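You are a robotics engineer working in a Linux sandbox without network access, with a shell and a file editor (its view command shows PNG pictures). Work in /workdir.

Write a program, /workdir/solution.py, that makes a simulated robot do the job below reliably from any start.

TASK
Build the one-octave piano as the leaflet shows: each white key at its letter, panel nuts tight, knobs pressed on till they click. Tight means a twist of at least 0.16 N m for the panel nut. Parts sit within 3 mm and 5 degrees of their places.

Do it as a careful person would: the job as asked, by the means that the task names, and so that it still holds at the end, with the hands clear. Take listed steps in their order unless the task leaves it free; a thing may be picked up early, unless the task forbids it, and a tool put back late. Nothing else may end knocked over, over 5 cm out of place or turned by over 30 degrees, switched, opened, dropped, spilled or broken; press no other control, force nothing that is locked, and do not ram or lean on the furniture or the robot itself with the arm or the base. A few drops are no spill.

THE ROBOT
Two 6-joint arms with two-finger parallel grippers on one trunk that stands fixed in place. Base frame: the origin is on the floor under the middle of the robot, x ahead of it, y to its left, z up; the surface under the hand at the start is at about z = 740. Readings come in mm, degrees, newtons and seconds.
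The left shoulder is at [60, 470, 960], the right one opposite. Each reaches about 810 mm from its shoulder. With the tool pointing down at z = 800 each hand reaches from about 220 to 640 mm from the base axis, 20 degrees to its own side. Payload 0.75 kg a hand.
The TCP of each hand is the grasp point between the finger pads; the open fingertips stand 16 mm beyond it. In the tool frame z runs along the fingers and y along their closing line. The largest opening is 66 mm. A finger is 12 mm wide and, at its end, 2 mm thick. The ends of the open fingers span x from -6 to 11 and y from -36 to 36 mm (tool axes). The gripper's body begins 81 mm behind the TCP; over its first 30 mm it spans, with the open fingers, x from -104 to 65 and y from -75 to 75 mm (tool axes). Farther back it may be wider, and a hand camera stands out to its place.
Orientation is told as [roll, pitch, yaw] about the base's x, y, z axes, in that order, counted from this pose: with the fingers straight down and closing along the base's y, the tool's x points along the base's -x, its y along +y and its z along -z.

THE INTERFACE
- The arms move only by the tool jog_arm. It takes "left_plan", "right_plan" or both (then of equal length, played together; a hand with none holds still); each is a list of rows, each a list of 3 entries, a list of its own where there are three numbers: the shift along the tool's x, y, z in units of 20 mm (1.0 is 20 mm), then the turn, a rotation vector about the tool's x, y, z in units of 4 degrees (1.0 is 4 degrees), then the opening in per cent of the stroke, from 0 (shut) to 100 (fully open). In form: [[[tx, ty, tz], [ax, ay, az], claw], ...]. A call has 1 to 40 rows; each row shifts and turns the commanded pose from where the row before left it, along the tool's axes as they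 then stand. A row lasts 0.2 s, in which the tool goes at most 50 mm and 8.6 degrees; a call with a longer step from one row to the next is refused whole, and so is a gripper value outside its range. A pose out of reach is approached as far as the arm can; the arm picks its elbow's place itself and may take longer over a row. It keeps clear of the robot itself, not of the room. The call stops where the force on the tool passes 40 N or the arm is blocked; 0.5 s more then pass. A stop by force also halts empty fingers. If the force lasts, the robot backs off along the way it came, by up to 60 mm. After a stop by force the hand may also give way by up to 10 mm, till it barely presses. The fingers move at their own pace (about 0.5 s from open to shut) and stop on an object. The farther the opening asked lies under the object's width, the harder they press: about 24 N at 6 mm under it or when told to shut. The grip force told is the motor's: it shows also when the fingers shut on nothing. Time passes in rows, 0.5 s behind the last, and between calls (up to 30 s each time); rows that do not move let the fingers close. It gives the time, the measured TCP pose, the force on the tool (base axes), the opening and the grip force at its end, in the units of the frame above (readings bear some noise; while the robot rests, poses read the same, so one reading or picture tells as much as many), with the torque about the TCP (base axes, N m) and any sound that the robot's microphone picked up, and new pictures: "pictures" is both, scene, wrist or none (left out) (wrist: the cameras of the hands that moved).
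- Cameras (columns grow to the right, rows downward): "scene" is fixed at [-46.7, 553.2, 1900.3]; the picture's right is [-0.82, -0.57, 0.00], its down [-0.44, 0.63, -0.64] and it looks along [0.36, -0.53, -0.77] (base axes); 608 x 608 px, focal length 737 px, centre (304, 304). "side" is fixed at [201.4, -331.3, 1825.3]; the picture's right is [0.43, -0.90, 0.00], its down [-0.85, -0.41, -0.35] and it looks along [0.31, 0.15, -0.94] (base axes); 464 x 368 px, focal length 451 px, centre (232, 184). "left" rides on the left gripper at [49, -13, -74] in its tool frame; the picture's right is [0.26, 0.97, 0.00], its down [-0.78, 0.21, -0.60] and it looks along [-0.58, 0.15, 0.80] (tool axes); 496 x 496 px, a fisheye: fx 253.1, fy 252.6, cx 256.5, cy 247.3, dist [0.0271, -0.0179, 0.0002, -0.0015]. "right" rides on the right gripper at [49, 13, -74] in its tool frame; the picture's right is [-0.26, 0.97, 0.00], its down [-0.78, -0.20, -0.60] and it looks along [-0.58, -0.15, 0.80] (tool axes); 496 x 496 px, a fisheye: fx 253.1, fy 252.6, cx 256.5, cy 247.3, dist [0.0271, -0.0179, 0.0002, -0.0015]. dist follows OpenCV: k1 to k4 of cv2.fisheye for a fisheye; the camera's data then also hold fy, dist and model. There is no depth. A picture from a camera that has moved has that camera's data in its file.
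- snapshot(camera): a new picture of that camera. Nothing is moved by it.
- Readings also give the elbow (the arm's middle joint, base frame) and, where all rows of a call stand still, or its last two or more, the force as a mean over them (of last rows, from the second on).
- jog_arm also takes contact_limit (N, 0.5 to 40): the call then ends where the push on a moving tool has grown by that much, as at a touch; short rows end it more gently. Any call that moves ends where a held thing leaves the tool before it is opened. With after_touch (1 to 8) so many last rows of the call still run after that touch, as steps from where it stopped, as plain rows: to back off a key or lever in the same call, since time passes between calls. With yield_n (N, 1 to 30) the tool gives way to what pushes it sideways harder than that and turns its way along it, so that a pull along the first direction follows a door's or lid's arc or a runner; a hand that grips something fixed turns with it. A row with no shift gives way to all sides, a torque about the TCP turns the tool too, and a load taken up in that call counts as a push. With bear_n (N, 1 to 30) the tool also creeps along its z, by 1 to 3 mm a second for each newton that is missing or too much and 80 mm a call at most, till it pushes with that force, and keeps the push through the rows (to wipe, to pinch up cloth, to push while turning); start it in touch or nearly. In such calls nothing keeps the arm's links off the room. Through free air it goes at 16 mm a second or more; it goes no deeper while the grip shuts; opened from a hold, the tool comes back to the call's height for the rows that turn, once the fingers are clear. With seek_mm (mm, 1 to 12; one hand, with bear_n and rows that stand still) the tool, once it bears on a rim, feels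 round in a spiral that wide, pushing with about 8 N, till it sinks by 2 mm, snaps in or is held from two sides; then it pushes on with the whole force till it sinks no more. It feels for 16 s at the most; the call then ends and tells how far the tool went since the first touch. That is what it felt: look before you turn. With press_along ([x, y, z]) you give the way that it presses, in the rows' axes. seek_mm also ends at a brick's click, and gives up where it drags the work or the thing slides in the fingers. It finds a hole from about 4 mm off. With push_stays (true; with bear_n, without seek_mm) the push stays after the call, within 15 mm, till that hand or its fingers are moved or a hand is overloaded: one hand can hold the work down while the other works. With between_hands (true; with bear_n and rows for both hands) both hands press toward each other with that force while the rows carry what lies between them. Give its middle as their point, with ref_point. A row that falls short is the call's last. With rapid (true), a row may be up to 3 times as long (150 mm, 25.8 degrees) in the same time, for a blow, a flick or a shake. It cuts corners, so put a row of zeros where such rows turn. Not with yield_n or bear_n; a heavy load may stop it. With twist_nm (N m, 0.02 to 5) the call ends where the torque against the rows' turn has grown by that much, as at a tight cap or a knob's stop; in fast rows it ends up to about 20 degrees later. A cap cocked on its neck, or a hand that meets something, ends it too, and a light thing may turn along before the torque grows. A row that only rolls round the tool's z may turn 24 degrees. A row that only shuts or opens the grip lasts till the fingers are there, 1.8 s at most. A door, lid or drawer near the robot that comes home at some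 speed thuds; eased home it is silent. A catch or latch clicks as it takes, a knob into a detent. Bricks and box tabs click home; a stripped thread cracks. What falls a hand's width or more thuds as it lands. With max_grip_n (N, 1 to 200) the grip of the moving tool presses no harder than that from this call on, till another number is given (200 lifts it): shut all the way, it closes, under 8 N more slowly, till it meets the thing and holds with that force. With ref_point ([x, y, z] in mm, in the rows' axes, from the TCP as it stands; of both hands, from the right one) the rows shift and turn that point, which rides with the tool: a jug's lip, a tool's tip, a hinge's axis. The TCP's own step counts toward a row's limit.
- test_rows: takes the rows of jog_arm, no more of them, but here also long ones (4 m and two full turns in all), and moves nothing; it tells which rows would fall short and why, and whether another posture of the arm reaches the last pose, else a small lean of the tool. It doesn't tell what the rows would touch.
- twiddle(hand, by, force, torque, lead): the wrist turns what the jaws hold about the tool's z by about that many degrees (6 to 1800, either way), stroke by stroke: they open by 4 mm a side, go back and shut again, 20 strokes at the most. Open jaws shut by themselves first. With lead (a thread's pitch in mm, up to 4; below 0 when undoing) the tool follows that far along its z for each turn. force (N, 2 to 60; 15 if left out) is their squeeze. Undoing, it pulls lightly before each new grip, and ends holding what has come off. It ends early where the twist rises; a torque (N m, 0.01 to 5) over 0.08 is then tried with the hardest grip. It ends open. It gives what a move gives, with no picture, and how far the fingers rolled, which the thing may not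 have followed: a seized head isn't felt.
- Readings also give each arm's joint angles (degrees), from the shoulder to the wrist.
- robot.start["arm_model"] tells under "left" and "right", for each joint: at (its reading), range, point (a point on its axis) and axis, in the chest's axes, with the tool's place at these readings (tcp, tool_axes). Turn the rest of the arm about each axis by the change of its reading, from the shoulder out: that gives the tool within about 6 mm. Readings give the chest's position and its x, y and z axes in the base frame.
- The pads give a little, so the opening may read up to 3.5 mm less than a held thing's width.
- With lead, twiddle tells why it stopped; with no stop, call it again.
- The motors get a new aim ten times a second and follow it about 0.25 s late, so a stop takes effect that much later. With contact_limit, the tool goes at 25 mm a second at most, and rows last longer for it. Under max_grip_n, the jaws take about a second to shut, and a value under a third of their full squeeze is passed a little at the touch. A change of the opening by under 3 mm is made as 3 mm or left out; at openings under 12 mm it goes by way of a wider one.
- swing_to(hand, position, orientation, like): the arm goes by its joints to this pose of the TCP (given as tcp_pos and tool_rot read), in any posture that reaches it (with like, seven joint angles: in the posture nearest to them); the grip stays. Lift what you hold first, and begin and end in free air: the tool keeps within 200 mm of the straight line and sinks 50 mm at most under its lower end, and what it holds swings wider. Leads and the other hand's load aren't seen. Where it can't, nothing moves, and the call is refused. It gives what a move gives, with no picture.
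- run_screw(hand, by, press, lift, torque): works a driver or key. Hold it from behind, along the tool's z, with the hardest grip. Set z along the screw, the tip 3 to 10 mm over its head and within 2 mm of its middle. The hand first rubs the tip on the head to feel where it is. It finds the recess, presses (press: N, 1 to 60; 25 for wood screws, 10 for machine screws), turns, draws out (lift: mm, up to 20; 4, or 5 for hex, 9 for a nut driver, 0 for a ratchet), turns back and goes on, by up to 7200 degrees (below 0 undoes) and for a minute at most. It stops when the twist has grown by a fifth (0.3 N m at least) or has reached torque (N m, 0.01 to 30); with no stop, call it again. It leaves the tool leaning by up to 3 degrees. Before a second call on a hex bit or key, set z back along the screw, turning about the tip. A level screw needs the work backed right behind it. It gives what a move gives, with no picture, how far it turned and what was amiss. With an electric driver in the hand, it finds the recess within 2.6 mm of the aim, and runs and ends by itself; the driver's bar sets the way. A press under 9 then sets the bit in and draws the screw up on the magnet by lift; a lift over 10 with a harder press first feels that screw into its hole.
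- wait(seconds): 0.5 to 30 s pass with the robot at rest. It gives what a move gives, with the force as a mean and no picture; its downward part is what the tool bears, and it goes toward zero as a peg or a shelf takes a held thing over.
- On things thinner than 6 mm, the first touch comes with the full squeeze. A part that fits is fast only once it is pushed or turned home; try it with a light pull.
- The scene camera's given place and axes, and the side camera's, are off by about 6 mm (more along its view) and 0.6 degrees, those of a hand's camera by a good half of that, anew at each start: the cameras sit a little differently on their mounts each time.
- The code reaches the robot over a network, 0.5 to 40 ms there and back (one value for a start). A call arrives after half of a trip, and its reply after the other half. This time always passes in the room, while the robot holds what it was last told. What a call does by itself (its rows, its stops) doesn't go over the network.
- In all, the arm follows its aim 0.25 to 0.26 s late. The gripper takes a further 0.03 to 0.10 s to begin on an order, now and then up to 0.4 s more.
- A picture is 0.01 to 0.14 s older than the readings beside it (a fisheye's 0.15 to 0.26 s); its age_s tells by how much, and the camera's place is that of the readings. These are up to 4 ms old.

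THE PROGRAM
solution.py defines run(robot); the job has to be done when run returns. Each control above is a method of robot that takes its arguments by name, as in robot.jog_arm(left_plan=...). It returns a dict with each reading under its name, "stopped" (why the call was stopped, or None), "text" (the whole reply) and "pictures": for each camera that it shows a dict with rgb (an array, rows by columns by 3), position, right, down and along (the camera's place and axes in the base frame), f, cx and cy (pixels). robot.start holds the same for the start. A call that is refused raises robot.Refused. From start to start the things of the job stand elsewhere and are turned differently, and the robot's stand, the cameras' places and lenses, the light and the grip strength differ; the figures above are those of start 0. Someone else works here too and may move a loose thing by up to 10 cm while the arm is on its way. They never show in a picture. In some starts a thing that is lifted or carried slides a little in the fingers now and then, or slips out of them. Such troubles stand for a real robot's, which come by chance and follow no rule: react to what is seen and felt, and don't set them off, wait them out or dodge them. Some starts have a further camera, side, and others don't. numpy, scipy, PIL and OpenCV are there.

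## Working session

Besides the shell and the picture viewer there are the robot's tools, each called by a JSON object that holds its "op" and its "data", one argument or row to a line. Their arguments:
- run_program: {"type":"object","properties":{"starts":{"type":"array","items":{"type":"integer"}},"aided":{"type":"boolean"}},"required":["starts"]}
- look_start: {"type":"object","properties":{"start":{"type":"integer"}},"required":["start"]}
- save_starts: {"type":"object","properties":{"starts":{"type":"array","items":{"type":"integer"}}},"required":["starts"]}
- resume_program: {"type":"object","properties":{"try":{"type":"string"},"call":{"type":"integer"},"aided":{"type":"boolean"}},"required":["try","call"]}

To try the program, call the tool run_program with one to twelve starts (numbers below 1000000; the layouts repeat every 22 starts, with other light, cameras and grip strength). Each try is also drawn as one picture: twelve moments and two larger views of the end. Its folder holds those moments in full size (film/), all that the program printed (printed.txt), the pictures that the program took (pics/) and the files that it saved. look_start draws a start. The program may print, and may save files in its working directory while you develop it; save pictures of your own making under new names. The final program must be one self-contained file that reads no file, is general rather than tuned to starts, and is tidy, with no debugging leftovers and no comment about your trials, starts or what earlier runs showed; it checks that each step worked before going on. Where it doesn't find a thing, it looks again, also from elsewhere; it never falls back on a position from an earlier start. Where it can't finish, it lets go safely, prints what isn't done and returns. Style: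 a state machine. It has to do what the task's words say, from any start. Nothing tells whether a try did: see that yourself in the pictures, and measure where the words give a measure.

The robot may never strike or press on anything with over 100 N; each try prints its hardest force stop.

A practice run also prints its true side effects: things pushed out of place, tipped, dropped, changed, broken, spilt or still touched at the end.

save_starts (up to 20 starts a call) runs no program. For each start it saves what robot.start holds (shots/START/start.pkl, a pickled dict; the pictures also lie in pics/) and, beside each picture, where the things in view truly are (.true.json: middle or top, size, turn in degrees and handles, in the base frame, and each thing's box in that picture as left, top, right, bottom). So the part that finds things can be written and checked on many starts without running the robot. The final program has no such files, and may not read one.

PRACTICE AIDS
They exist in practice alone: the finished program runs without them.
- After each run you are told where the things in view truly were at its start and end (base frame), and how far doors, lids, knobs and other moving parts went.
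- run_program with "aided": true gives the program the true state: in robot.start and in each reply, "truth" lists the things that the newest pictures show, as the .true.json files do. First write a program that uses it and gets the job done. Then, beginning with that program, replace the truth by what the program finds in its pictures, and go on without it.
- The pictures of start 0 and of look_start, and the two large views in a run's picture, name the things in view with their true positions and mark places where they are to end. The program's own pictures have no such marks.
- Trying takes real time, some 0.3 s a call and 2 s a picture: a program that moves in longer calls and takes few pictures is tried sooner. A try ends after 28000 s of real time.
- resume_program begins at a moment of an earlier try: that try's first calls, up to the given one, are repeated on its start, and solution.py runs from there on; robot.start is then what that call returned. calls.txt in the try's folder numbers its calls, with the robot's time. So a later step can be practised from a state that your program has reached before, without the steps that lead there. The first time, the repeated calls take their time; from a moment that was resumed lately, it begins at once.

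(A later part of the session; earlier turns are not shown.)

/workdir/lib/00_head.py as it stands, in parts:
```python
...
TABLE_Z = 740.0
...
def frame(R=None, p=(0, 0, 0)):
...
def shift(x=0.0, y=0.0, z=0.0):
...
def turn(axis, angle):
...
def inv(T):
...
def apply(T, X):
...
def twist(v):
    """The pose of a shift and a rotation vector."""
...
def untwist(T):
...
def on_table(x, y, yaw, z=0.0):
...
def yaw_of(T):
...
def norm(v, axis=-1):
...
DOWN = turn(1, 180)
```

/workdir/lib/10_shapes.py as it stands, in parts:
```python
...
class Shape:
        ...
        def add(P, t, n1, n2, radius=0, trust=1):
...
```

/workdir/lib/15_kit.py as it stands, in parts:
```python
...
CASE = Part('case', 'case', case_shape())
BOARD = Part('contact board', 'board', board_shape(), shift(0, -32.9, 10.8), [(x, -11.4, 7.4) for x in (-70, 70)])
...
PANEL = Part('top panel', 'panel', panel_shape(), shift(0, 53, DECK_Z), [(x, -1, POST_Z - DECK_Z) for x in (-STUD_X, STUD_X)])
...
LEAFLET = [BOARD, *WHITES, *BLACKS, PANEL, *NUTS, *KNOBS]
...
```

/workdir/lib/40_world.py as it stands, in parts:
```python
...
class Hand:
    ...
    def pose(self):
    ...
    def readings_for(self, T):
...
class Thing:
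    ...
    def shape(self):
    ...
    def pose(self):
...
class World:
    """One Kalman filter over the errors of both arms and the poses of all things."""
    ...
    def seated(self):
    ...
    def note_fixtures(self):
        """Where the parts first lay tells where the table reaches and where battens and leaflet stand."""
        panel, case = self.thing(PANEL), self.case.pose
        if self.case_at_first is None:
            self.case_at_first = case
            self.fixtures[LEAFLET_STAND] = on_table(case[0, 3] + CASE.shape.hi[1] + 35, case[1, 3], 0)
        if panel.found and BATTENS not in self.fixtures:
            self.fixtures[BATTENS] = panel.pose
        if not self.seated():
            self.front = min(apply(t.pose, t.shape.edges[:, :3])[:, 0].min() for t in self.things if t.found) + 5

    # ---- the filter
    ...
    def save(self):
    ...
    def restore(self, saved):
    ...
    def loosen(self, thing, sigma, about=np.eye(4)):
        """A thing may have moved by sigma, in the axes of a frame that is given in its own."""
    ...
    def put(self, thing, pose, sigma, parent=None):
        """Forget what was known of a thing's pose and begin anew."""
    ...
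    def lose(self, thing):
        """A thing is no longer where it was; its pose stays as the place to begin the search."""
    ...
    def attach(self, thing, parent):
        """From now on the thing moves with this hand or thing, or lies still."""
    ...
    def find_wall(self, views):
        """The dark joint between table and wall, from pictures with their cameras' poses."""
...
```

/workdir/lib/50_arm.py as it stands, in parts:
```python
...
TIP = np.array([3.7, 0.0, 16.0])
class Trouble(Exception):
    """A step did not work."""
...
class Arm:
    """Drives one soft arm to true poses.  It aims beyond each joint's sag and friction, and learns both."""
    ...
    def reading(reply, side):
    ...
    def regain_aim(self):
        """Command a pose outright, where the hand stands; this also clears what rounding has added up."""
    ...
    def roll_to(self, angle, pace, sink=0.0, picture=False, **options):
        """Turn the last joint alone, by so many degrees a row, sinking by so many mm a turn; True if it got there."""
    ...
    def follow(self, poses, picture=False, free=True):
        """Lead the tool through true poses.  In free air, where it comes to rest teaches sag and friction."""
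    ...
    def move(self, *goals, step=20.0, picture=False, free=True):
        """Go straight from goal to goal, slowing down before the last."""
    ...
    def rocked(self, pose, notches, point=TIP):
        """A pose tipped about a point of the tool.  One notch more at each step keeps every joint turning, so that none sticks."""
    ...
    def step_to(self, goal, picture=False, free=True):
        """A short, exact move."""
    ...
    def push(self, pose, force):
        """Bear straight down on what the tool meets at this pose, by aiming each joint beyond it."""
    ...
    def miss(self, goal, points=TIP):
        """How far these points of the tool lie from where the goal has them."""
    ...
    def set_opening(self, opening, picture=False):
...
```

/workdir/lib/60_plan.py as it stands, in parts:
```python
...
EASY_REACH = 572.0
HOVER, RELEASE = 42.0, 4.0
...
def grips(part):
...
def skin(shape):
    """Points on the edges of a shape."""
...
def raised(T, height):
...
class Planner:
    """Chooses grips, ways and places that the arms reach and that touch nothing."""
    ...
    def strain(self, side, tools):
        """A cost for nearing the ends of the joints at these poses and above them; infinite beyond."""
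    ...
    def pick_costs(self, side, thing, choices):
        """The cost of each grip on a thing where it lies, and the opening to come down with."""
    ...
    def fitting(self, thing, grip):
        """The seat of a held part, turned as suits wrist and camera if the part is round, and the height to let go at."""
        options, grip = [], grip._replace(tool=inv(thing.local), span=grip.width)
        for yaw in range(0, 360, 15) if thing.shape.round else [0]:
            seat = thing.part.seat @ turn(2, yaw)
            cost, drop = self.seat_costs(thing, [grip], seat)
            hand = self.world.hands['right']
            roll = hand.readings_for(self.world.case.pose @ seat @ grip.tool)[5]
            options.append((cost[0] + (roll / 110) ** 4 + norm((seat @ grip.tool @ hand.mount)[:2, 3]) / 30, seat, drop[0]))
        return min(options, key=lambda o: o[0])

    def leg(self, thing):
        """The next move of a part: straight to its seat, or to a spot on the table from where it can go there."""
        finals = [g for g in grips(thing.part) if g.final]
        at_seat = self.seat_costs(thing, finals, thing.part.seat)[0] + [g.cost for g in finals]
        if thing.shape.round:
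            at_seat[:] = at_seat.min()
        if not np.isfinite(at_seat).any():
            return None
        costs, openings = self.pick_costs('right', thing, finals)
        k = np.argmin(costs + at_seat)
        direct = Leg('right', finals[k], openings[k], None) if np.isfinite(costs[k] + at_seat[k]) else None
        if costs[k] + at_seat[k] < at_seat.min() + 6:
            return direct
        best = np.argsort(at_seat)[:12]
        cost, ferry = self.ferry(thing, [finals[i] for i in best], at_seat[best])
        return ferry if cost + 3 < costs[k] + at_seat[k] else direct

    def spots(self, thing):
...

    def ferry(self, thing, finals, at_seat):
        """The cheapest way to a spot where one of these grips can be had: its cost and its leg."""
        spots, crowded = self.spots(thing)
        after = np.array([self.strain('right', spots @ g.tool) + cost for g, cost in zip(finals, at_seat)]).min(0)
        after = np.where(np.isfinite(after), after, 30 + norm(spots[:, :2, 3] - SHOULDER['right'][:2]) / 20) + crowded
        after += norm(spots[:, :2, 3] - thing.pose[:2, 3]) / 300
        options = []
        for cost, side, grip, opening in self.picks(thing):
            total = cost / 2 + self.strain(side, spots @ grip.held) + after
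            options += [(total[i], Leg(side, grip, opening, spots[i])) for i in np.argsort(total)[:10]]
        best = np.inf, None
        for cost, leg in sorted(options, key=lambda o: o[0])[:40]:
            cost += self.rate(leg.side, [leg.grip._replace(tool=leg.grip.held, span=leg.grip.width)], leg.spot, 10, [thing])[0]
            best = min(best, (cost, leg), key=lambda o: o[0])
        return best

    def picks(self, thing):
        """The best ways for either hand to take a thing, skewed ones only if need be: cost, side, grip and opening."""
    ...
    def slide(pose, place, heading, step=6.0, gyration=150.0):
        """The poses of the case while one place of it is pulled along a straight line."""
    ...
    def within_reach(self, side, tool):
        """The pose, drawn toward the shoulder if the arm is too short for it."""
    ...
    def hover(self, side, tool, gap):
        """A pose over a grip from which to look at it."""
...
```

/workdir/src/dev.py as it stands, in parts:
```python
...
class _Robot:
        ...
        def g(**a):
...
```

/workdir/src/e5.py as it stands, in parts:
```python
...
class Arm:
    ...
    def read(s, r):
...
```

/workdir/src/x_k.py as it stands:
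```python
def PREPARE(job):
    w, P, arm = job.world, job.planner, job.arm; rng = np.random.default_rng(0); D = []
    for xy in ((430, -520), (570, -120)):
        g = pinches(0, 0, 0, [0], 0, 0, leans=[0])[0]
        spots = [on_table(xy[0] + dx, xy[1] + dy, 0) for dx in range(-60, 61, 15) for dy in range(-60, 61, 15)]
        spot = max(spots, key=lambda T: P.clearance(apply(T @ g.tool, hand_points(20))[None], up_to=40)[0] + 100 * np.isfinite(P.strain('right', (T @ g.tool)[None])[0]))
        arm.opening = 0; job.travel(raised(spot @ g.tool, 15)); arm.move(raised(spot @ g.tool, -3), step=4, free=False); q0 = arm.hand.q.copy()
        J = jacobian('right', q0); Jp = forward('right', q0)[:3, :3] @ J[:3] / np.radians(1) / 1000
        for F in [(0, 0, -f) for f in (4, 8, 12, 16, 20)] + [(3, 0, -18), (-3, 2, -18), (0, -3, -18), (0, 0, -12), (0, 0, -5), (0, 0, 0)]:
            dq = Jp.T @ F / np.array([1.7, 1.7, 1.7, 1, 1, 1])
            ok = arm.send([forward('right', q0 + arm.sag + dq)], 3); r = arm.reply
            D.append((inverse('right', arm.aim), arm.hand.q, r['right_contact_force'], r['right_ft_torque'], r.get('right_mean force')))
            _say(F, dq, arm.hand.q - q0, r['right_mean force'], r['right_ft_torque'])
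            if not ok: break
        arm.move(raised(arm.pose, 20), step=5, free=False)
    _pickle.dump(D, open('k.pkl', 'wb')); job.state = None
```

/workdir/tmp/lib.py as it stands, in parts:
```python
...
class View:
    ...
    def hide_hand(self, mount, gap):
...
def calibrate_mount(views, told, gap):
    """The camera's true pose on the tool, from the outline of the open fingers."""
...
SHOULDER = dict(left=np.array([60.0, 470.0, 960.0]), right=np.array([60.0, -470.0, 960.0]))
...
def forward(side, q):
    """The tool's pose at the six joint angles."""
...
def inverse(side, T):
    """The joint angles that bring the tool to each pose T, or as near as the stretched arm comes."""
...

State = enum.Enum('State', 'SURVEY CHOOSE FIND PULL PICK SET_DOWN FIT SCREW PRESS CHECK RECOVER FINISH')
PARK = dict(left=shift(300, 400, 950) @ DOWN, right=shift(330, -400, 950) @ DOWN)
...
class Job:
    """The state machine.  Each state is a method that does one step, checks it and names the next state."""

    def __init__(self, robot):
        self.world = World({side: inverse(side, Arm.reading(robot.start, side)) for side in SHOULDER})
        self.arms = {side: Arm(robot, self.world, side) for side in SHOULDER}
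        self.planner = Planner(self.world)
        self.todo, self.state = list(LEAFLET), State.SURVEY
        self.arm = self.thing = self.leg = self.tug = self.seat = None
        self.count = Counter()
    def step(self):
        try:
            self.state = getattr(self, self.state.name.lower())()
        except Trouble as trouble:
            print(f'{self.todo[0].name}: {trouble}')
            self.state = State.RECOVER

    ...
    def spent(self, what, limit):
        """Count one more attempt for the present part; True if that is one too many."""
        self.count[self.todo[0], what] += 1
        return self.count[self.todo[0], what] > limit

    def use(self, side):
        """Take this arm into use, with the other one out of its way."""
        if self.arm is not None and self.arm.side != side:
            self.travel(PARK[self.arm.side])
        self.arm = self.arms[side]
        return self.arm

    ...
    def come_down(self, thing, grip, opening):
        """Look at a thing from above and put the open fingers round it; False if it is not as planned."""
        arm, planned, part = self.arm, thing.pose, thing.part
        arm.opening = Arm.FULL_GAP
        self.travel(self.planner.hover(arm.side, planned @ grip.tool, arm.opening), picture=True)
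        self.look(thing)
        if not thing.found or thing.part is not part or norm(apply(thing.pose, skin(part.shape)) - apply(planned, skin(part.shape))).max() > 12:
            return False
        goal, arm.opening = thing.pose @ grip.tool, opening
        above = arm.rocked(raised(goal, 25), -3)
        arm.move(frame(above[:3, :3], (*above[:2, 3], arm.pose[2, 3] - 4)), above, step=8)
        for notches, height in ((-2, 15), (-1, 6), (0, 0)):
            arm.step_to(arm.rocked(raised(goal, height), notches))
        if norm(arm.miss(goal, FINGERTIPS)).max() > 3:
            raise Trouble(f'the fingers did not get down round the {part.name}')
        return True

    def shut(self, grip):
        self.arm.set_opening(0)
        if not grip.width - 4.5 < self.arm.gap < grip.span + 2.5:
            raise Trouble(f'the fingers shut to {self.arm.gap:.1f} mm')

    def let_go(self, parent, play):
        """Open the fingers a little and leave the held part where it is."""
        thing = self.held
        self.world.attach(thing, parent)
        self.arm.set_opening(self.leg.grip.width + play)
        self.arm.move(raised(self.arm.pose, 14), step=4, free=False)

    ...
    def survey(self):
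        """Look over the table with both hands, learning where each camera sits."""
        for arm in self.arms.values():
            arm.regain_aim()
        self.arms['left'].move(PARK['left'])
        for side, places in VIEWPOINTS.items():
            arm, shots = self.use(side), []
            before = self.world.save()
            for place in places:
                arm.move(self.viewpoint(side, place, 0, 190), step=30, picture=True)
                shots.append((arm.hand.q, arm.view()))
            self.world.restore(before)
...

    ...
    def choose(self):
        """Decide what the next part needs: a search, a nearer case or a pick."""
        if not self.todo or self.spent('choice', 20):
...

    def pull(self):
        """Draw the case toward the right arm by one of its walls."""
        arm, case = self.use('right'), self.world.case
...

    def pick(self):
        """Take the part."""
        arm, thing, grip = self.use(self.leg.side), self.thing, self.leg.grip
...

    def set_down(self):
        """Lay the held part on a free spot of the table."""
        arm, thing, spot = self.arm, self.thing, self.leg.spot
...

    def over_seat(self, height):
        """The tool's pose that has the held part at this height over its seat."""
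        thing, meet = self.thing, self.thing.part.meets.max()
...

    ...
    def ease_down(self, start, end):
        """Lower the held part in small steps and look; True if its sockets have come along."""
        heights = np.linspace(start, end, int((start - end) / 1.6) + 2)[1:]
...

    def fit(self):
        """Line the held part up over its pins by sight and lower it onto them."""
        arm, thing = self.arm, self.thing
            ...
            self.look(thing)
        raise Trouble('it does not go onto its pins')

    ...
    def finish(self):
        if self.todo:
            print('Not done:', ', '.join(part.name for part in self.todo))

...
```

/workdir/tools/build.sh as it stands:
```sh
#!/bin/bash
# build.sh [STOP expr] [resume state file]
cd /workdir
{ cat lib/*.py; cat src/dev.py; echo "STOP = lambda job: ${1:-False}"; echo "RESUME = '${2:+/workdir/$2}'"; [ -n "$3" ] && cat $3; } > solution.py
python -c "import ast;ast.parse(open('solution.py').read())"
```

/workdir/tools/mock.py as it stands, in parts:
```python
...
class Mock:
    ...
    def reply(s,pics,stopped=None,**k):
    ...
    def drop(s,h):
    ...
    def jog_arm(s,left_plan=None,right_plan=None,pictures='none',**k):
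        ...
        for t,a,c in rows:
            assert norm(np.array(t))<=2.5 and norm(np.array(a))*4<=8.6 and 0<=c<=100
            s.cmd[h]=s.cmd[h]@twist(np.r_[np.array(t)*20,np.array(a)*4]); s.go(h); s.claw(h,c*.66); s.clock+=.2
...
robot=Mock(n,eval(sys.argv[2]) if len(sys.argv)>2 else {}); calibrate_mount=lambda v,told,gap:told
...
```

```bash
cd /workdir; cat > lib/70_job.py <<'EOF'
# ---------------------------------------------------------------- the job

State = enum.Enum('State', 'SURVEY CHOOSE FIND PULL PICK SET_DOWN FIT SCREW PRESS CHECK RECOVER FINISH')
PARK = dict(left=shift(300, 400, 950) @ DOWN, right=shift(330, -400, 950) @ DOWN)
VIEWPOINTS = dict(right=((380, -170), (490, -200), (540, -340), (560, -480), (370, -480), (290, -340), (280, -150)),
                  left=((380, 70), (490, 110), (590, 210), (450, 250), (310, 230), (280, 60)))
FINGERTIPS = TIP + [(-25, 0, 0), (25, 0, 0)]
NUDGED = np.array([0.7, 0.7, 0, 0, 0, 0.3])
STROKE, THREAD_PITCH, THREAD_LENGTH, TIGHT = 130.0, 1.0, 6.5, 0.21


class Job:
    """The state machine.  Each state is a method that does one step, checks it and names the next state."""

    def __init__(self, robot):
        self.world = World({side: inverse(side, Arm.reading(robot.start, side)) for side in SHOULDER})
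        self.arms = {side: Arm(robot, self.world, side) for side in SHOULDER}
        self.planner = Planner(self.world)
        self.todo, self.fast, self.state = list(LEAFLET), set(), State.SURVEY
        self.arm = self.thing = self.leg = self.tug = self.seat = None
        self.count = Counter()

    def step(self):
        try:
            self.state = getattr(self, self.state.name.lower())()
        except Trouble as trouble:
            print(f'{self.todo[0].name}: {trouble}')
            self.trace('TROUBLE', trouble)
            self.state = State.RECOVER

    # ---- helpers

    @property
    def held(self):
        return self.thing if self.thing is not None and self.arm is not None and self.thing.parent is self.arm.hand else None

    def spent(self, what, limit):
        """Count one more attempt for the present part; True if that is one too many."""
        self.count[self.todo[0], what] += 1
        return self.count[self.todo[0], what] > limit

    def use(self, side):
        """Take this arm into use, with the other one out of its way."""
        if self.arm is not None and self.arm.side != side:
            self.travel(PARK[self.arm.side])
        self.arm = self.arms[side]
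        return self.arm

    def travel(self, goal, picture=False):
        arm = self.arm
        way = self.planner.way(arm.side, goal, arm.opening if self.held is None else arm.gap, self.held)
        if not arm.aim_known or arm.rows_sent > 150:
            arm.move(way[0], step=10, free=False)
            arm.regain_aim()
        arm.move(*way, picture=picture)

    def look(self, focus=None):
        view = self.arm.view()
        view.hide_hand(self.arm.hand.mount, self.arm.gap)
        if self.held:
            self.world.loosen(self.held, (0.3, 0.1, 0.3, 0.1, 0.6, 0.1), inv(self.held.local) @ shift(*TIP))
        self.world.look(self.arm.hand, view, focus)

    def viewpoint(self, side, place, yaw, height):
        return self.planner.within_reach(side, shift(*place, TABLE_Z + height) @ turn(2, yaw) @ DOWN)

    def look_from(self, side, place, yaw, height, focus=None):
        self.use(side).opening = Arm.FULL_GAP
        self.travel(self.viewpoint(side, place, yaw, height), picture=True)
        self.look(focus)

    def come_down(self, thing, grip, opening):
        """Look at a thing from above and put the open fingers round it; False if it is not as planned."""
        arm, planned, part = self.arm, thing.pose, thing.part
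        arm.opening = Arm.FULL_GAP
        self.travel(self.planner.hover(arm.side, planned @ grip.tool, arm.opening), picture=True)
        self.look(thing)
        if not thing.found or thing.part is not part or norm(apply(thing.pose, skin(part.shape)) - apply(planned, skin(part.shape))).max() > 12:
            return False
        goal, arm.opening = thing.pose @ grip.tool, opening
        above = arm.rocked(raised(goal, 25), -3)
        arm.move(frame(above[:3, :3], (*above[:2, 3], arm.pose[2, 3] - 4)), above, step=8)
        for notches, height in ((-2, 15), (-1, 6), (0, 0)):
            arm.step_to(arm.rocked(raised(goal, height), notches))
        self.trace('down', arm.miss(goal) @ goal[:3, :3])
        if norm(arm.miss(goal, FINGERTIPS)).max() > 3:
            raise Trouble(f'the fingers did not get down round the {part.name}')
        return True

    def shut(self, grip):
        self.arm.set_opening(0)
        if not grip.width - 4.5 < self.arm.gap < grip.span + 2.5:
            raise Trouble(f'the fingers shut to {self.arm.gap:.1f} mm')

    def let_go(self, parent, play):
        """Open the fingers a little and leave the held part where it is."""
        self.world.attach(self.held, parent)
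        self.arm.set_opening(self.leg.grip.width + play)
        self.arm.move(raised(self.arm.pose, 14), step=4, free=False)

    def over_seat(self, height):
        """The tool's pose that has the held part at this height over its seat."""
        thing, meet = self.thing, self.thing.part.meets.max()
        return self.arm.rocked(self.world.case.pose @ raised(self.seat, height) @ inv(thing.local), min(0, (meet - height) / 5),
                               apply(thing.local, thing.part.sockets.mean(0)))

    def socket_offsets(self):
        """How far each socket of the part is from its place, in the case's axes."""
        part = self.thing.part
        return apply(inv(self.world.case.pose @ part.seat) @ self.thing.pose, part.sockets) - part.sockets

    def ease_down(self, start, end):
        """Lower the held part in small steps and look; True if its sockets have come along."""
        heights = np.linspace(start, end, int((start - end) / 1.6) + 2)[1:]
        for height in heights:
            self.arm.follow([self.over_seat(height)], picture=height == heights[-1], free=False)
            self.trace(height)
        self.look(self.thing)
        self.trace('sockets', self.socket_offsets().ravel())
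        return (self.socket_offsets()[:, 2] < np.maximum(self.thing.part.meets - 2, end + 2)).all()

    def on_axis(self, height, sigma):
        """Note that the nut or knob is on its post, at about this height."""
        case = self.world.case
        self.world.put(self.thing, case.pose @ raised(self.thing.part.seat, height), (0.2, 0.2, sigma, 0.3, 0.3, 0), case)

    def coaxial(self, height, roll):
        """The tool's pose that has the fingers' ends on the post's axis, this high over the seat, at this angle of the last joint."""
        tool = self.world.case.pose @ raised(self.thing.part.seat, height + TIP[2]) @ DOWN
        return tool @ turn(2, roll - self.arm.hand.readings_for(tool)[5])

    def tighten(self):
        """Turn on slowly against the twist; give the twist that was reached."""
        arm, twists = self.arm, []
        while len(twists) < 4 or (len(twists) < 10 and min(twists[-3:]) < 1.25 * TIGHT):
            arm.roll_to(arm.hand.q[5] + 2.5, 1)
            twists.append(arm.torque)
        self.trace('twists', twists)
        return np.median(twists[-3:])

    def trace(self, *a):
        pass

    # ---- states

    def survey(self):
        """Look over the table with both hands, learning where each camera sits."""
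        world = self.world
        for arm in self.arms.values():
            arm.regain_aim()
        self.arms['left'].move(PARK['left'])
        for side, places in VIEWPOINTS.items():
            arm, shots = self.use(side), []
            before = world.save()
            for place in places:
                arm.move(self.viewpoint(side, place, 0, 190), step=30, picture=True)
                shots.append((arm.hand.q, arm.view()))
            world.restore(before)
            arm.hand.mount = calibrate_mount([view for _, view in shots], inv(forward(side, shots[0][0])) @ shots[0][1].told, arm.gap)
            cameras = []
            for q, view in shots:
                world.moved(arm.hand, q)
                view.hide_hand(arm.hand.mount, arm.gap)
                world.look(arm.hand, view)
                cameras.append((view, arm.hand.camera))
            if side == 'right':
                world.find_wall(cameras[2:])
        self.seek([CASE, *LEAFLET], [(-60, 150)])
        return State.CHOOSE

    def seek(self, parts, outlooks):
        """Look for these parts round where they were last seen, then all over the table; True once all are found."""
        def missing():
            return [t for t in map(self.world.thing, parts) if not t.found]

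        stops = []
        for thing, (yaw, height) in itertools.product([t for t in missing() if t.local is not None], outlooks):
            place = (thing.pose[:3, 3] - 55 * turn(2, yaw)[:3, 0])[:2]
            stops.append(('right' if norm(place - SHOULDER['right'][:2]) < 640 else 'left', place, yaw, height))
        sides = sorted(VIEWPOINTS, key=lambda side: side != self.arm.side)
        stops += [(side, place, *outlook) for outlook in outlooks for side in sides for place in VIEWPOINTS[side]]
        for stop in stops:
            if missing():
                self.look_from(*stop)
        return not missing()

    def find(self):
        """Search for the case or the next part."""
        return State.CHOOSE if self.seek([CASE, self.todo[0]], [(0, 140), (-60, 150), (60, 170)]) else State.FINISH

    def choose(self):
        """Decide what the next part needs: a search, a nearer case or a pick."""
        if not self.todo or self.spent('choice', 25):
            return State.FINISH
        part, world = self.todo[0], self.world
        self.thing = self.planner.handiest(part)
        if not (world.case.found and self.thing.found):
            return State.FIND
        world.note_fixtures()
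        stretch = self.planner.stretch(world.case.pose[None], self.todo if part is PANEL else [part])[0]
        if stretch > EASY_REACH + (50 if part is BOARD else 12) and self.thing.parent is None and not self.spent('pull', 6):
            self.tug = self.planner.pull(self.todo)
            if self.tug:
                return State.PULL
        self.leg = self.planner.leg(self.thing)
        return State.PICK if self.leg else State.FINISH

    def pull(self):
        """Draw the case toward the right arm by one of its walls."""
        arm, case = self.use('right'), self.world.case
        grip, opening, poses = self.tug
        planned = case.pose
        if not self.come_down(case, grip, opening):
            return State.CHOOSE
        self.shut(grip)
        start, tip = case.pose, apply(arm.pose, TIP)
        arm.move(*[start @ inv(planned) @ T @ grip.tool for T in poses[:12]], step=7, free=False)
        arm.follow([frame((start @ inv(planned) @ poses[:12][-1] @ grip.tool)[:3, :3], arm.pose[:3, 3])], free=False)
        moved = (apply(arm.pose, TIP) - tip) * (1, 1, 0)
        arm.set_opening(opening)
        self.world.put(case, self.planner.slide(start, apply(grip.tool, TIP)[:2], yaw_of(frame(np.outer(moved, (1, 0, 0)))), norm(moved) / 28)[-1],
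                       (5, 5, 0.05, 0.02, 0.02, 3))
        arm.move(raised(arm.pose, 20), step=6, free=False)
        self.look_from('right', case.pose[:2, 3] - (30, 20), 0, 130, case)
        return State.CHOOSE

    def pick(self):
        """Take the part."""
        arm, thing, grip = self.use(self.leg.side), self.thing, self.leg.grip
        if not self.come_down(thing, grip, self.leg.opening):
            return State.CHOOSE
        self.shut(grip)
        askew = grip.span != grip.width
        seen = untwist(inv(arm.pose @ shift(*TIP)) @ thing.pose @ grip.tool @ shift(*TIP)) * (1, 0, 1, 0, 1, 0)
        self.world.put(thing, arm.pose @ shift(*TIP) @ twist(seen) @ shift(*-TIP) @ inv(grip.held), np.zeros(6), arm.hand)
        self.world.loosen(thing, np.multiply((1, 0.4, 1, 1, 1.5, 1), 4 if askew else 1), grip.held @ shift(*TIP))
        arm.move(raised(arm.pose, 10), step=4, free=False)
        return State.FIT if self.leg.spot is None else State.SET_DOWN

    def set_down(self):
        """Lay the held part on a free spot of the table."""
        arm, thing, spot = self.arm, self.thing, self.leg.spot
        self.travel(raised(spot, 32) @ inv(thing.local), picture=True)
        self.look(thing)
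        for notches, height in ((-2.5, 20), (-1.5, 11), (-0.5, 4), (0, -0.5)):
            arm.step_to(arm.rocked(raised(spot, height) @ inv(thing.local), notches), free=height > 0)
        self.let_go(None, 9)
        self.world.put(thing, on_table(*thing.pose[:2, 3], yaw_of(thing.pose)), (1.5, 1.5, 0.05, 0.02, 0.02, 1.5))
        return State.CHOOSE

    def fit(self):
        """Line the held part up over its pins by sight and lower it onto them."""
        arm, thing, world = self.arm, self.thing, self.world
        part, meet = thing.part, thing.part.meets.max()
        self.seat = self.planner.fitting(thing, self.leg.grip)[0]
        self.travel(self.over_seat(meet + 18), picture=True)
        planned = world.case.pose
        self.look(thing)
        arm.clicks = 0
        for _ in range(4):
            if not world.case.found or norm(untwist(inv(planned) @ world.case.pose)) > 12:
                raise Trouble('the case is not where it was')
            for height in (12, 7, 2, -2):
                arm.step_to(self.over_seat(meet + height), picture=height == 7, free=height > 0)
                self.trace(meet + height)
                if height == 7:
                    self.look(thing)
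            world.loosen(world.case, NUDGED)
            if self.ease_down(meet - 2, meet - 5):
                if thing.shape.round:
                    return State.SCREW if part.kind == 'nut' else State.PRESS
                if self.ease_down(meet - 5, min(self.planner.fitting(thing, self.leg.grip)[1], meet - 6)):
                    self.let_go(world.case, RELEASE)
                    world.put(thing, world.case.pose @ part.seat, (1.2, 1.2, 2, 2, 2, 1.5), world.case)
                    return State.CHECK
            arm.move(self.over_seat(meet + 17), step=4, picture=True, free=False)
            world.loosen(world.case, NUDGED)
            self.look(thing)
        raise Trouble('it does not go onto its pins')

    def screw(self):
        """Run the nut down its stud by one stroke of the wrist, and tighten it when the twist rises."""
        arm, nut = self.arm, self.thing
        if self.spent('stroke', 30):
            return State.FINISH
        if not self.held:
            arm.roll_to(-STROKE, 22, picture=True)
            self.look(nut)
            goal = self.coaxial(self.socket_offsets()[0, 2] + 4, -STROKE)
            self.trace('nut', self.socket_offsets()[0], 'miss', arm.miss(goal, (0, 0, 16)) @ goal[:3, :3])
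            if norm(self.socket_offsets()[0, :2]) > 3:
                raise Trouble('it is not on its stud')
            if norm(arm.miss(goal, (0, 0, 16))) > 1.3:
                for notches, height in ((-2, 9), (-1, 5), (0, 0)):
                    arm.step_to(arm.rocked(raised(goal, height), notches))
                self.trace('   centred', arm.miss(goal, (0, 0, 16)) @ goal[:3, :3])
            self.shut(self.leg.grip)
        height, start = self.socket_offsets()[0, 2], arm.hand.q[5]
        self.on_axis(height, 0.6)
        if height > THREAD_LENGTH - 1.2:
            arm.push(arm.pose, 7)
        if not arm.roll_to(STROKE, 8, THREAD_PITCH, twist_nm=0.2) and arm.gap > self.leg.grip.width - 4.5:
            if self.tighten() > TIGHT or (height < 1.5 and self.spent('tightening', 2)):
                self.fast.add(nut.part)
        self.on_axis(max(0, height - THREAD_PITCH * (arm.hand.q[5] - start) / 360), 0.6)
        self.world.loosen(self.world.case, NUDGED)
        arm.push(arm.pose, 0)
        arm.set_opening(self.leg.grip.width + 10)
        return State.CHECK if nut.part in self.fast else State.SCREW

    def press(self):
        """Push the knob down its shaft till it clicks: as it is held, or else with the fingertips on its top."""
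        arm, knob = self.arm, self.thing
        height = self.socket_offsets()[0, 2]
        if not self.held:
            arm.opening = 0
            top = self.coaxial(height + knob.shape.hi[2], arm.hand.q[5]) @ shift(-TIP[0])
            self.travel(arm.rocked(raised(top, 22), -3))
            for notches, above in ((-2, 13), (-1, 5), (0, 0)):
                arm.step_to(arm.rocked(raised(top, above), notches), free=above > 0)
        home = raised(arm.pose, -height)
        for force in range(6, 37, 3):
            if arm.clicks or arm.thrust > 34 or not arm.push(home, force):
                break
            self.trace('push', force, arm.reply['right_contact_force'], arm.miss(home))
        if arm.clicks:
            self.fast.add(knob.part)
        arm.push(arm.pose, 0)
        if self.held:
            self.let_go(self.world.case, 9)
        self.on_axis(0, 1.5)
        return State.CHECK

    def check(self):
        """See from above that the part is in its seat; go on with it if it is not, or not fast."""
        arm, thing, world = self.arm, self.thing, self.world
        part, hand = thing.part, arm.pose
        arm.move(raised(hand, 14), step=7, free=False)
        arm.opening = Arm.FULL_GAP
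        arm.move(self.planner.hover(arm.side, frame(hand[:3, :3], (thing.pose @ self.leg.grip.held)[:3, 3]), arm.opening), picture=True)
        world.loosen(world.case, NUDGED)
        self.look(thing)
        off = self.socket_offsets()
        self.trace('seated', untwist(inv(part.seat) @ thing.local), '%.2f/%d' % (thing.agreement, thing.edges))
        if thing.shape.round and norm(off[0, :2]) < 3 and off[0, 2] < part.meets[0] - 2:
            if part.kind == 'nut' and (part not in self.fast or off[0, 2] > 2):
                self.fast.discard(part)
                return State.SCREW if self.come_down(thing, self.planner.turning_grip(thing), self.leg.grip.width + 10) else State.CHECK
            if part not in self.fast:
                return State.FINISH if self.spent('press', 3) else State.PRESS
        elif norm(apply(thing.local, skin(part.shape)) - apply(part.seat, skin(part.shape))).max() > 3:
            return State.CHOOSE
        self.todo.pop(0)
        return State.CHOOSE

    def recover(self):
        """Get the hand free and see what has become of the part."""
        arm, thing, world = self.arm, self.thing, self.world
        if self.spent('recovery', 8):
            return State.FINISH
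        world.loosen(world.case, 3 * NUDGED)
        if self.held and arm.gap < self.leg.grip.width - 4.5:
            world.lose(thing)
        if not self.held:
            arm.set_opening(max(arm.opening, arm.gap + 5))
        arm.move(raised(arm.pose, 25), step=5, picture=True, free=False)
        self.look(self.held)
        if self.held:
            self.leg = self.planner.lay_aside(thing, self.leg)
            return State.SET_DOWN if self.leg.spot is not None else State.FINISH
        return State.CHECK if thing is not None and thing.parent is world.case else State.CHOOSE

    def finish(self):
        """Let go of what is still held, and take the hands away."""
        try:
            if self.held and self.leg.spot is not None:
                self.set_down()
            elif self.held:
                self.let_go(self.world.case, RELEASE)
            for side in sorted(PARK, key=lambda side: side != self.arm.side):
                self.use(side)
                self.travel(PARK[side])
        except Trouble as trouble:
            print(trouble)
        print('Not done: ' + ', '.join(part.name for part in self.todo) if self.todo else 'The piano is built.')


def run(robot):
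    job = Job(robot)
    while job.state:
        job.step()
EOF
python - <<'EOF'
def sub(path, a, b, n=1):
    s=open(path).read()
    assert s.count(a)>=1, (path, a)
    open(path,'w').write(s.replace(a,b,n))
P='/workdir/lib/60_plan.py'
sub(P, '''            options.append((cost[0] + (roll / 110) ** 4 + norm((seat @ grip.tool @ hand.mount)[:2, 3]) / 30, seat, drop[0]))
        return min(options, key=lambda o: o[0])
''', '''            cost += (roll / 110) ** 4 + max(roll, 0) / 40 * (thing.part.kind == 'nut') + norm((seat @ grip.tool @ hand.mount)[:2, 3]) / 30
            options.append((cost[0], seat, drop[0]))
        return min(options, key=lambda o: o[0])[1:]

    def turning_grip(self, nut):
        """The grip on a nut that leaves the wrist the most room to turn it."""
        finals = [g for g in grips(nut.part) if g.final]
        return min(finals, key=lambda g: abs(self.world.hands['right'].readings_for(nut.pose @ g.tool)[5] + 110))

    def handiest(self, part):
        """The thing to serve as this part: of loose ones that are alike, the one that is easiest to take."""
        def trouble(thing):
            choices = grips(thing.part)
            return min((self.pick_costs(side, thing, choices)[0] + [g.cost + 8 * (side == 'left' or not g.final) for g in choices]).min()
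                       for side in SHOULDER)

        thing = self.world.thing(part)
        alike = [t for t in self.world.things if t.part.kind == part.kind and t.found and t.parent is None]
        if part.kind in ('black', 'nut') and thing.parent is None and alike:
            best = min(alike, key=trouble)
            thing.part, best.part = best.part, part
        return self.world.thing(part)
''')
sub(P, '''        best = np.argsort(at_seat)[:12]
        cost, ferry = self.ferry(thing, [finals[i] for i in best], at_seat[best])
        return ferry if cost + 3 < costs[k] + at_seat[k] else direct
''', '''        cost, ferry = self.ferry(thing, self.picks(thing), finals, at_seat)
        return ferry if cost + 3 < costs[k] + at_seat[k] else direct

    def lay_aside(self, thing, leg):
        """A leg that ends with the held part on the table, to be taken anew; without a spot if there is none."""
        finals = [g for g in grips(thing.part) if g.final]
        ferry = self.ferry(thing, [(0, leg.side, leg.grip, leg.opening)], finals, np.array([g.cost for g in finals]))[1]
        return ferry or leg._replace(spot=None)
''')
sub(P, '''    def ferry(self, thing, finals, at_seat):
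        """The cheapest way to a spot where one of these grips can be had: its cost and its leg."""
        spots, crowded = self.spots(thing)
        after = np.array([self.strain('right', spots @ g.tool) + cost for g, cost in zip(finals, at_seat)]).min(0)
''', '''    def ferry(self, thing, picks, finals, at_seat):
        """The cheapest way, by one of these picks, to a spot where a final grip can be had: its cost and its leg."""
        spots, crowded = self.spots(thing)
        after = np.array([self.strain('right', spots @ finals[k].tool) + at_seat[k] for k in np.argsort(at_seat)[:12]]).min(0)
''')
sub(P, "in self.picks(thing):", "in picks:")
sub('/workdir/lib/40_world.py', '''        if not self.seated():
            self.front = min(apply(t.pose, t.shape.edges[:, :3])[:, 0].min() for t in self.things if t.found) + 5
''', '''        if self.front is None:
            self.front = min(apply(t.pose, t.shape.edges[:, :3])[:, 0].min() for t in self.things if t.found) + 5
''')
sub('/workdir/tools/mock.py', "assert norm(np.array(t))<=2.5 and norm(np.array(a))*4<=8.6 and", "assert norm(np.array(t))<=2.5 and norm(np.array(a[:2]))*4<=8.6 and")
EOF
tools/build.sh "len(job.todo)<17"; (time timeout 560 python tools/mock.py 0) 2>&1 | tail -5; cut -c1-170 tmp/mock0/log.txt | tail -50
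```

```text
  mock: seated key E at key E [-0.19  0.6  -0.03  0.12  0.1  -0.07]

real	0m36.282s
user	0m35.907s
sys	0m0.262s
[100 130s]    in hand [ 0.   -0.02 -0.05  0.07  0.03 -0.03] to seat [ 0.29 -0.27  8.07 -0.08  0.01 -0.02]
[100 130s]    sockets [ 0.31 -0.27  7.99  0.29 -0.27  8.06]
[101 130s]    h 7.2 [-0.05  0.32  0.03 -0.07  0.32 -0.01] [0 0 0] 12.0
[102 130s]    h 5.8 [-0.3   0.39  0.37 -0.31  0.39  0.32] [0 0 0] 12.0
[103 131s]    h 4.3 [ 0.48 -0.09 -0.56  0.47 -0.09 -0.55] [0 0 0] 12.0
[104 131s]    h 2.9 [-0.08  0.23  0.03 -0.06  0.23  0.01] [0 0 0] 12.0
[105 132s]    h 1.4 [-0.05  0.35  0.07 -0.05  0.35  0.02] [0 0 0] 12.0
[106 132s]    h 0.0 [-0.24  0.38  0.22 -0.25  0.38  0.17] [0 0 0] 12.0
[106 132s] look 0106_034 r 0.2s jump 0.0 case 0.96/546 key D 0.98/94 poor: 
[106 132s]    in hand [ 0.   -0.02 -0.05  0.08  0.02 -0.03] to seat [-0.24  0.38  0.19  0.07  0.08 -0.02]
[106 132s]    sockets [-0.22  0.38  0.27 -0.24  0.38  0.2 ]
[108 134s] CHECK key D 
[110 136s] look 0110_035 r 0.2s jump 0.0 case 0.95/1005 key D 0.99/138 poor: 
[110 136s]    seated [ 0.03 -0.01  0.09 -0.05 -0.25 -0.02] 0.99/138
[110 136s] PICK key E left tip [4.72 3.   4.29] lean 15 head -90 span 13 open 25 [340. 100.]
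[112 145s] look 0112_036 l 0.4s jump 0.4 case 0.02/0 key E 0.99/132 poor: 
[116 149s]    down [0.14 0.1  0.08]
[118 151s] SET_DOWN key E 
[119 155s] look 0119_037 l 0.1s jump 0.3 case 0.72/46 key E 0.97/94 poor: 
[119 155s]    in hand [-0.22 -0.01 -0.11 -0.08  0.02  0.01] to seat [-206.32 -152.71   11.59    0.      0.09  -84.72]
[125 160s] PICK key E right tip [ 4.72 16.    3.87] lean -10 head -90 span 13 open 25 
[129 171s] look 0129_038 r 0.1s jump 0.1 case 0.81/102 key E 0.99/141 poor: 
[133 174s]    down [ 0.07 -0.12 -0.07]
[135 176s] FIT key E 
[136 181s] look 0136_039 r 0.3s jump 0.1 case 0.96/799 key E 0.97/100 poor: 
[136 181s]    in hand [-0.08  0.03  0.04 -0.03 -0.04  0.01] to seat [ 0.65 -0.07 28.5   2.88  1.38 -0.05]
[137 182s]    h 25.6 [ 0.01  0.39 -0.2   0.03  0.39 -0.19] [0 0 0] 12.0
[138 183s]    h 20.6 [ 0.36  0.24 -0.07  0.34  0.24 -0.07] [0 0 0] 12.0
[138 183s] look 0138_040 r 0.2s jump 0.0 case 0.97/767 key E 0.97/102 poor: 
[138 183s]    in hand [-0.09  0.03  0.04 -0.03 -0.03  0.  ] to seat [ 0.33  0.26 19.84  1.29  0.03 -0.03]
[139 183s]    h 15.6 [ 0.23  0.06 -0.08  0.22  0.06 -0.08] [0 0 0] 12.0
[140 184s]    h 11.6 [ 0.1   0.14 -0.05  0.09  0.14 -0.05] [0 0 0] 12.0
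[141 184s]    h 10.1 [ 0.58 -0.37 -1.19  0.55 -0.37 -1.12] [0 0 0] 12.0
[142 185s]    h 8.6 [-0.07  0.4  -0.02 -0.12  0.4  -0.09] [0 0 0] 12.0
[142 185s] look 0142_041 r 0.2s jump 0.1 case 0.97/760 key E 0.97/103 poor: 
[142 185s]    in hand [-0.08  0.03  0.04 -0.02 -0.02  0.01] to seat [-0.14  0.41  8.57  0.06  0.05 -0.05]
[142 185s]    sockets [-0.09  0.4   8.63 -0.13  0.4   8.58]
[143 185s]    h 7.2 [ 0.59 -0.38 -1.15  0.57 -0.38 -1.08] [0 0 0] 12.0
[144 186s]    h 5.8 [-0.09  0.43 -0.05 -0.12  0.43 -0.12] [0 0 0] 12.0
[145 186s]    h 4.3 [-0.02  0.38 -0.29 -0.07  0.38 -0.34] [0 0 0] 12.0
[146 187s]    h 2.9 [ 0.61 -0.36 -1.26  0.59 -0.36 -1.19] [0 0 0] 12.0
[147 187s]    h 1.4 [ 0.05  0.3  -0.13  0.02  0.3  -0.18] [0 0 0] 12.0
[148 188s]    h 0.0 [-0.16  0.58  0.1  -0.21  0.58 -0.  ] [0 0 0] 12.0
[148 188s] look 0148_042 r 0.2s jump 0.0 case 0.96/753 key E 0.98/104 poor: 
[148 188s]    in hand [-0.09  0.04  0.04 -0.02 -0.01  0.01] to seat [-0.22  0.59 -0.01  0.11  0.08 -0.05]
[148 188s]    sockets [-0.17  0.59  0.09 -0.21  0.59 -0.01]
[150 190s] CHECK key E 
[152 192s] look 0152_043 r 0.3s jump 0.1 case 0.97/1193 key E 0.98/147 poor: 
[152 192s]    seated [-0.04  0.01  0.09 -0.04  0.14 -0.  ] 0.98/147
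[152 192s] end; real 36 s, cpu 36 s
```

```bash
cd /workdir; df -h . | tail -1; du -sh runs; tools/build.sh "_R.clock>2600"
```

```text
/dev/vda        252G  2.8G   79G   4% /
965M	runs
```

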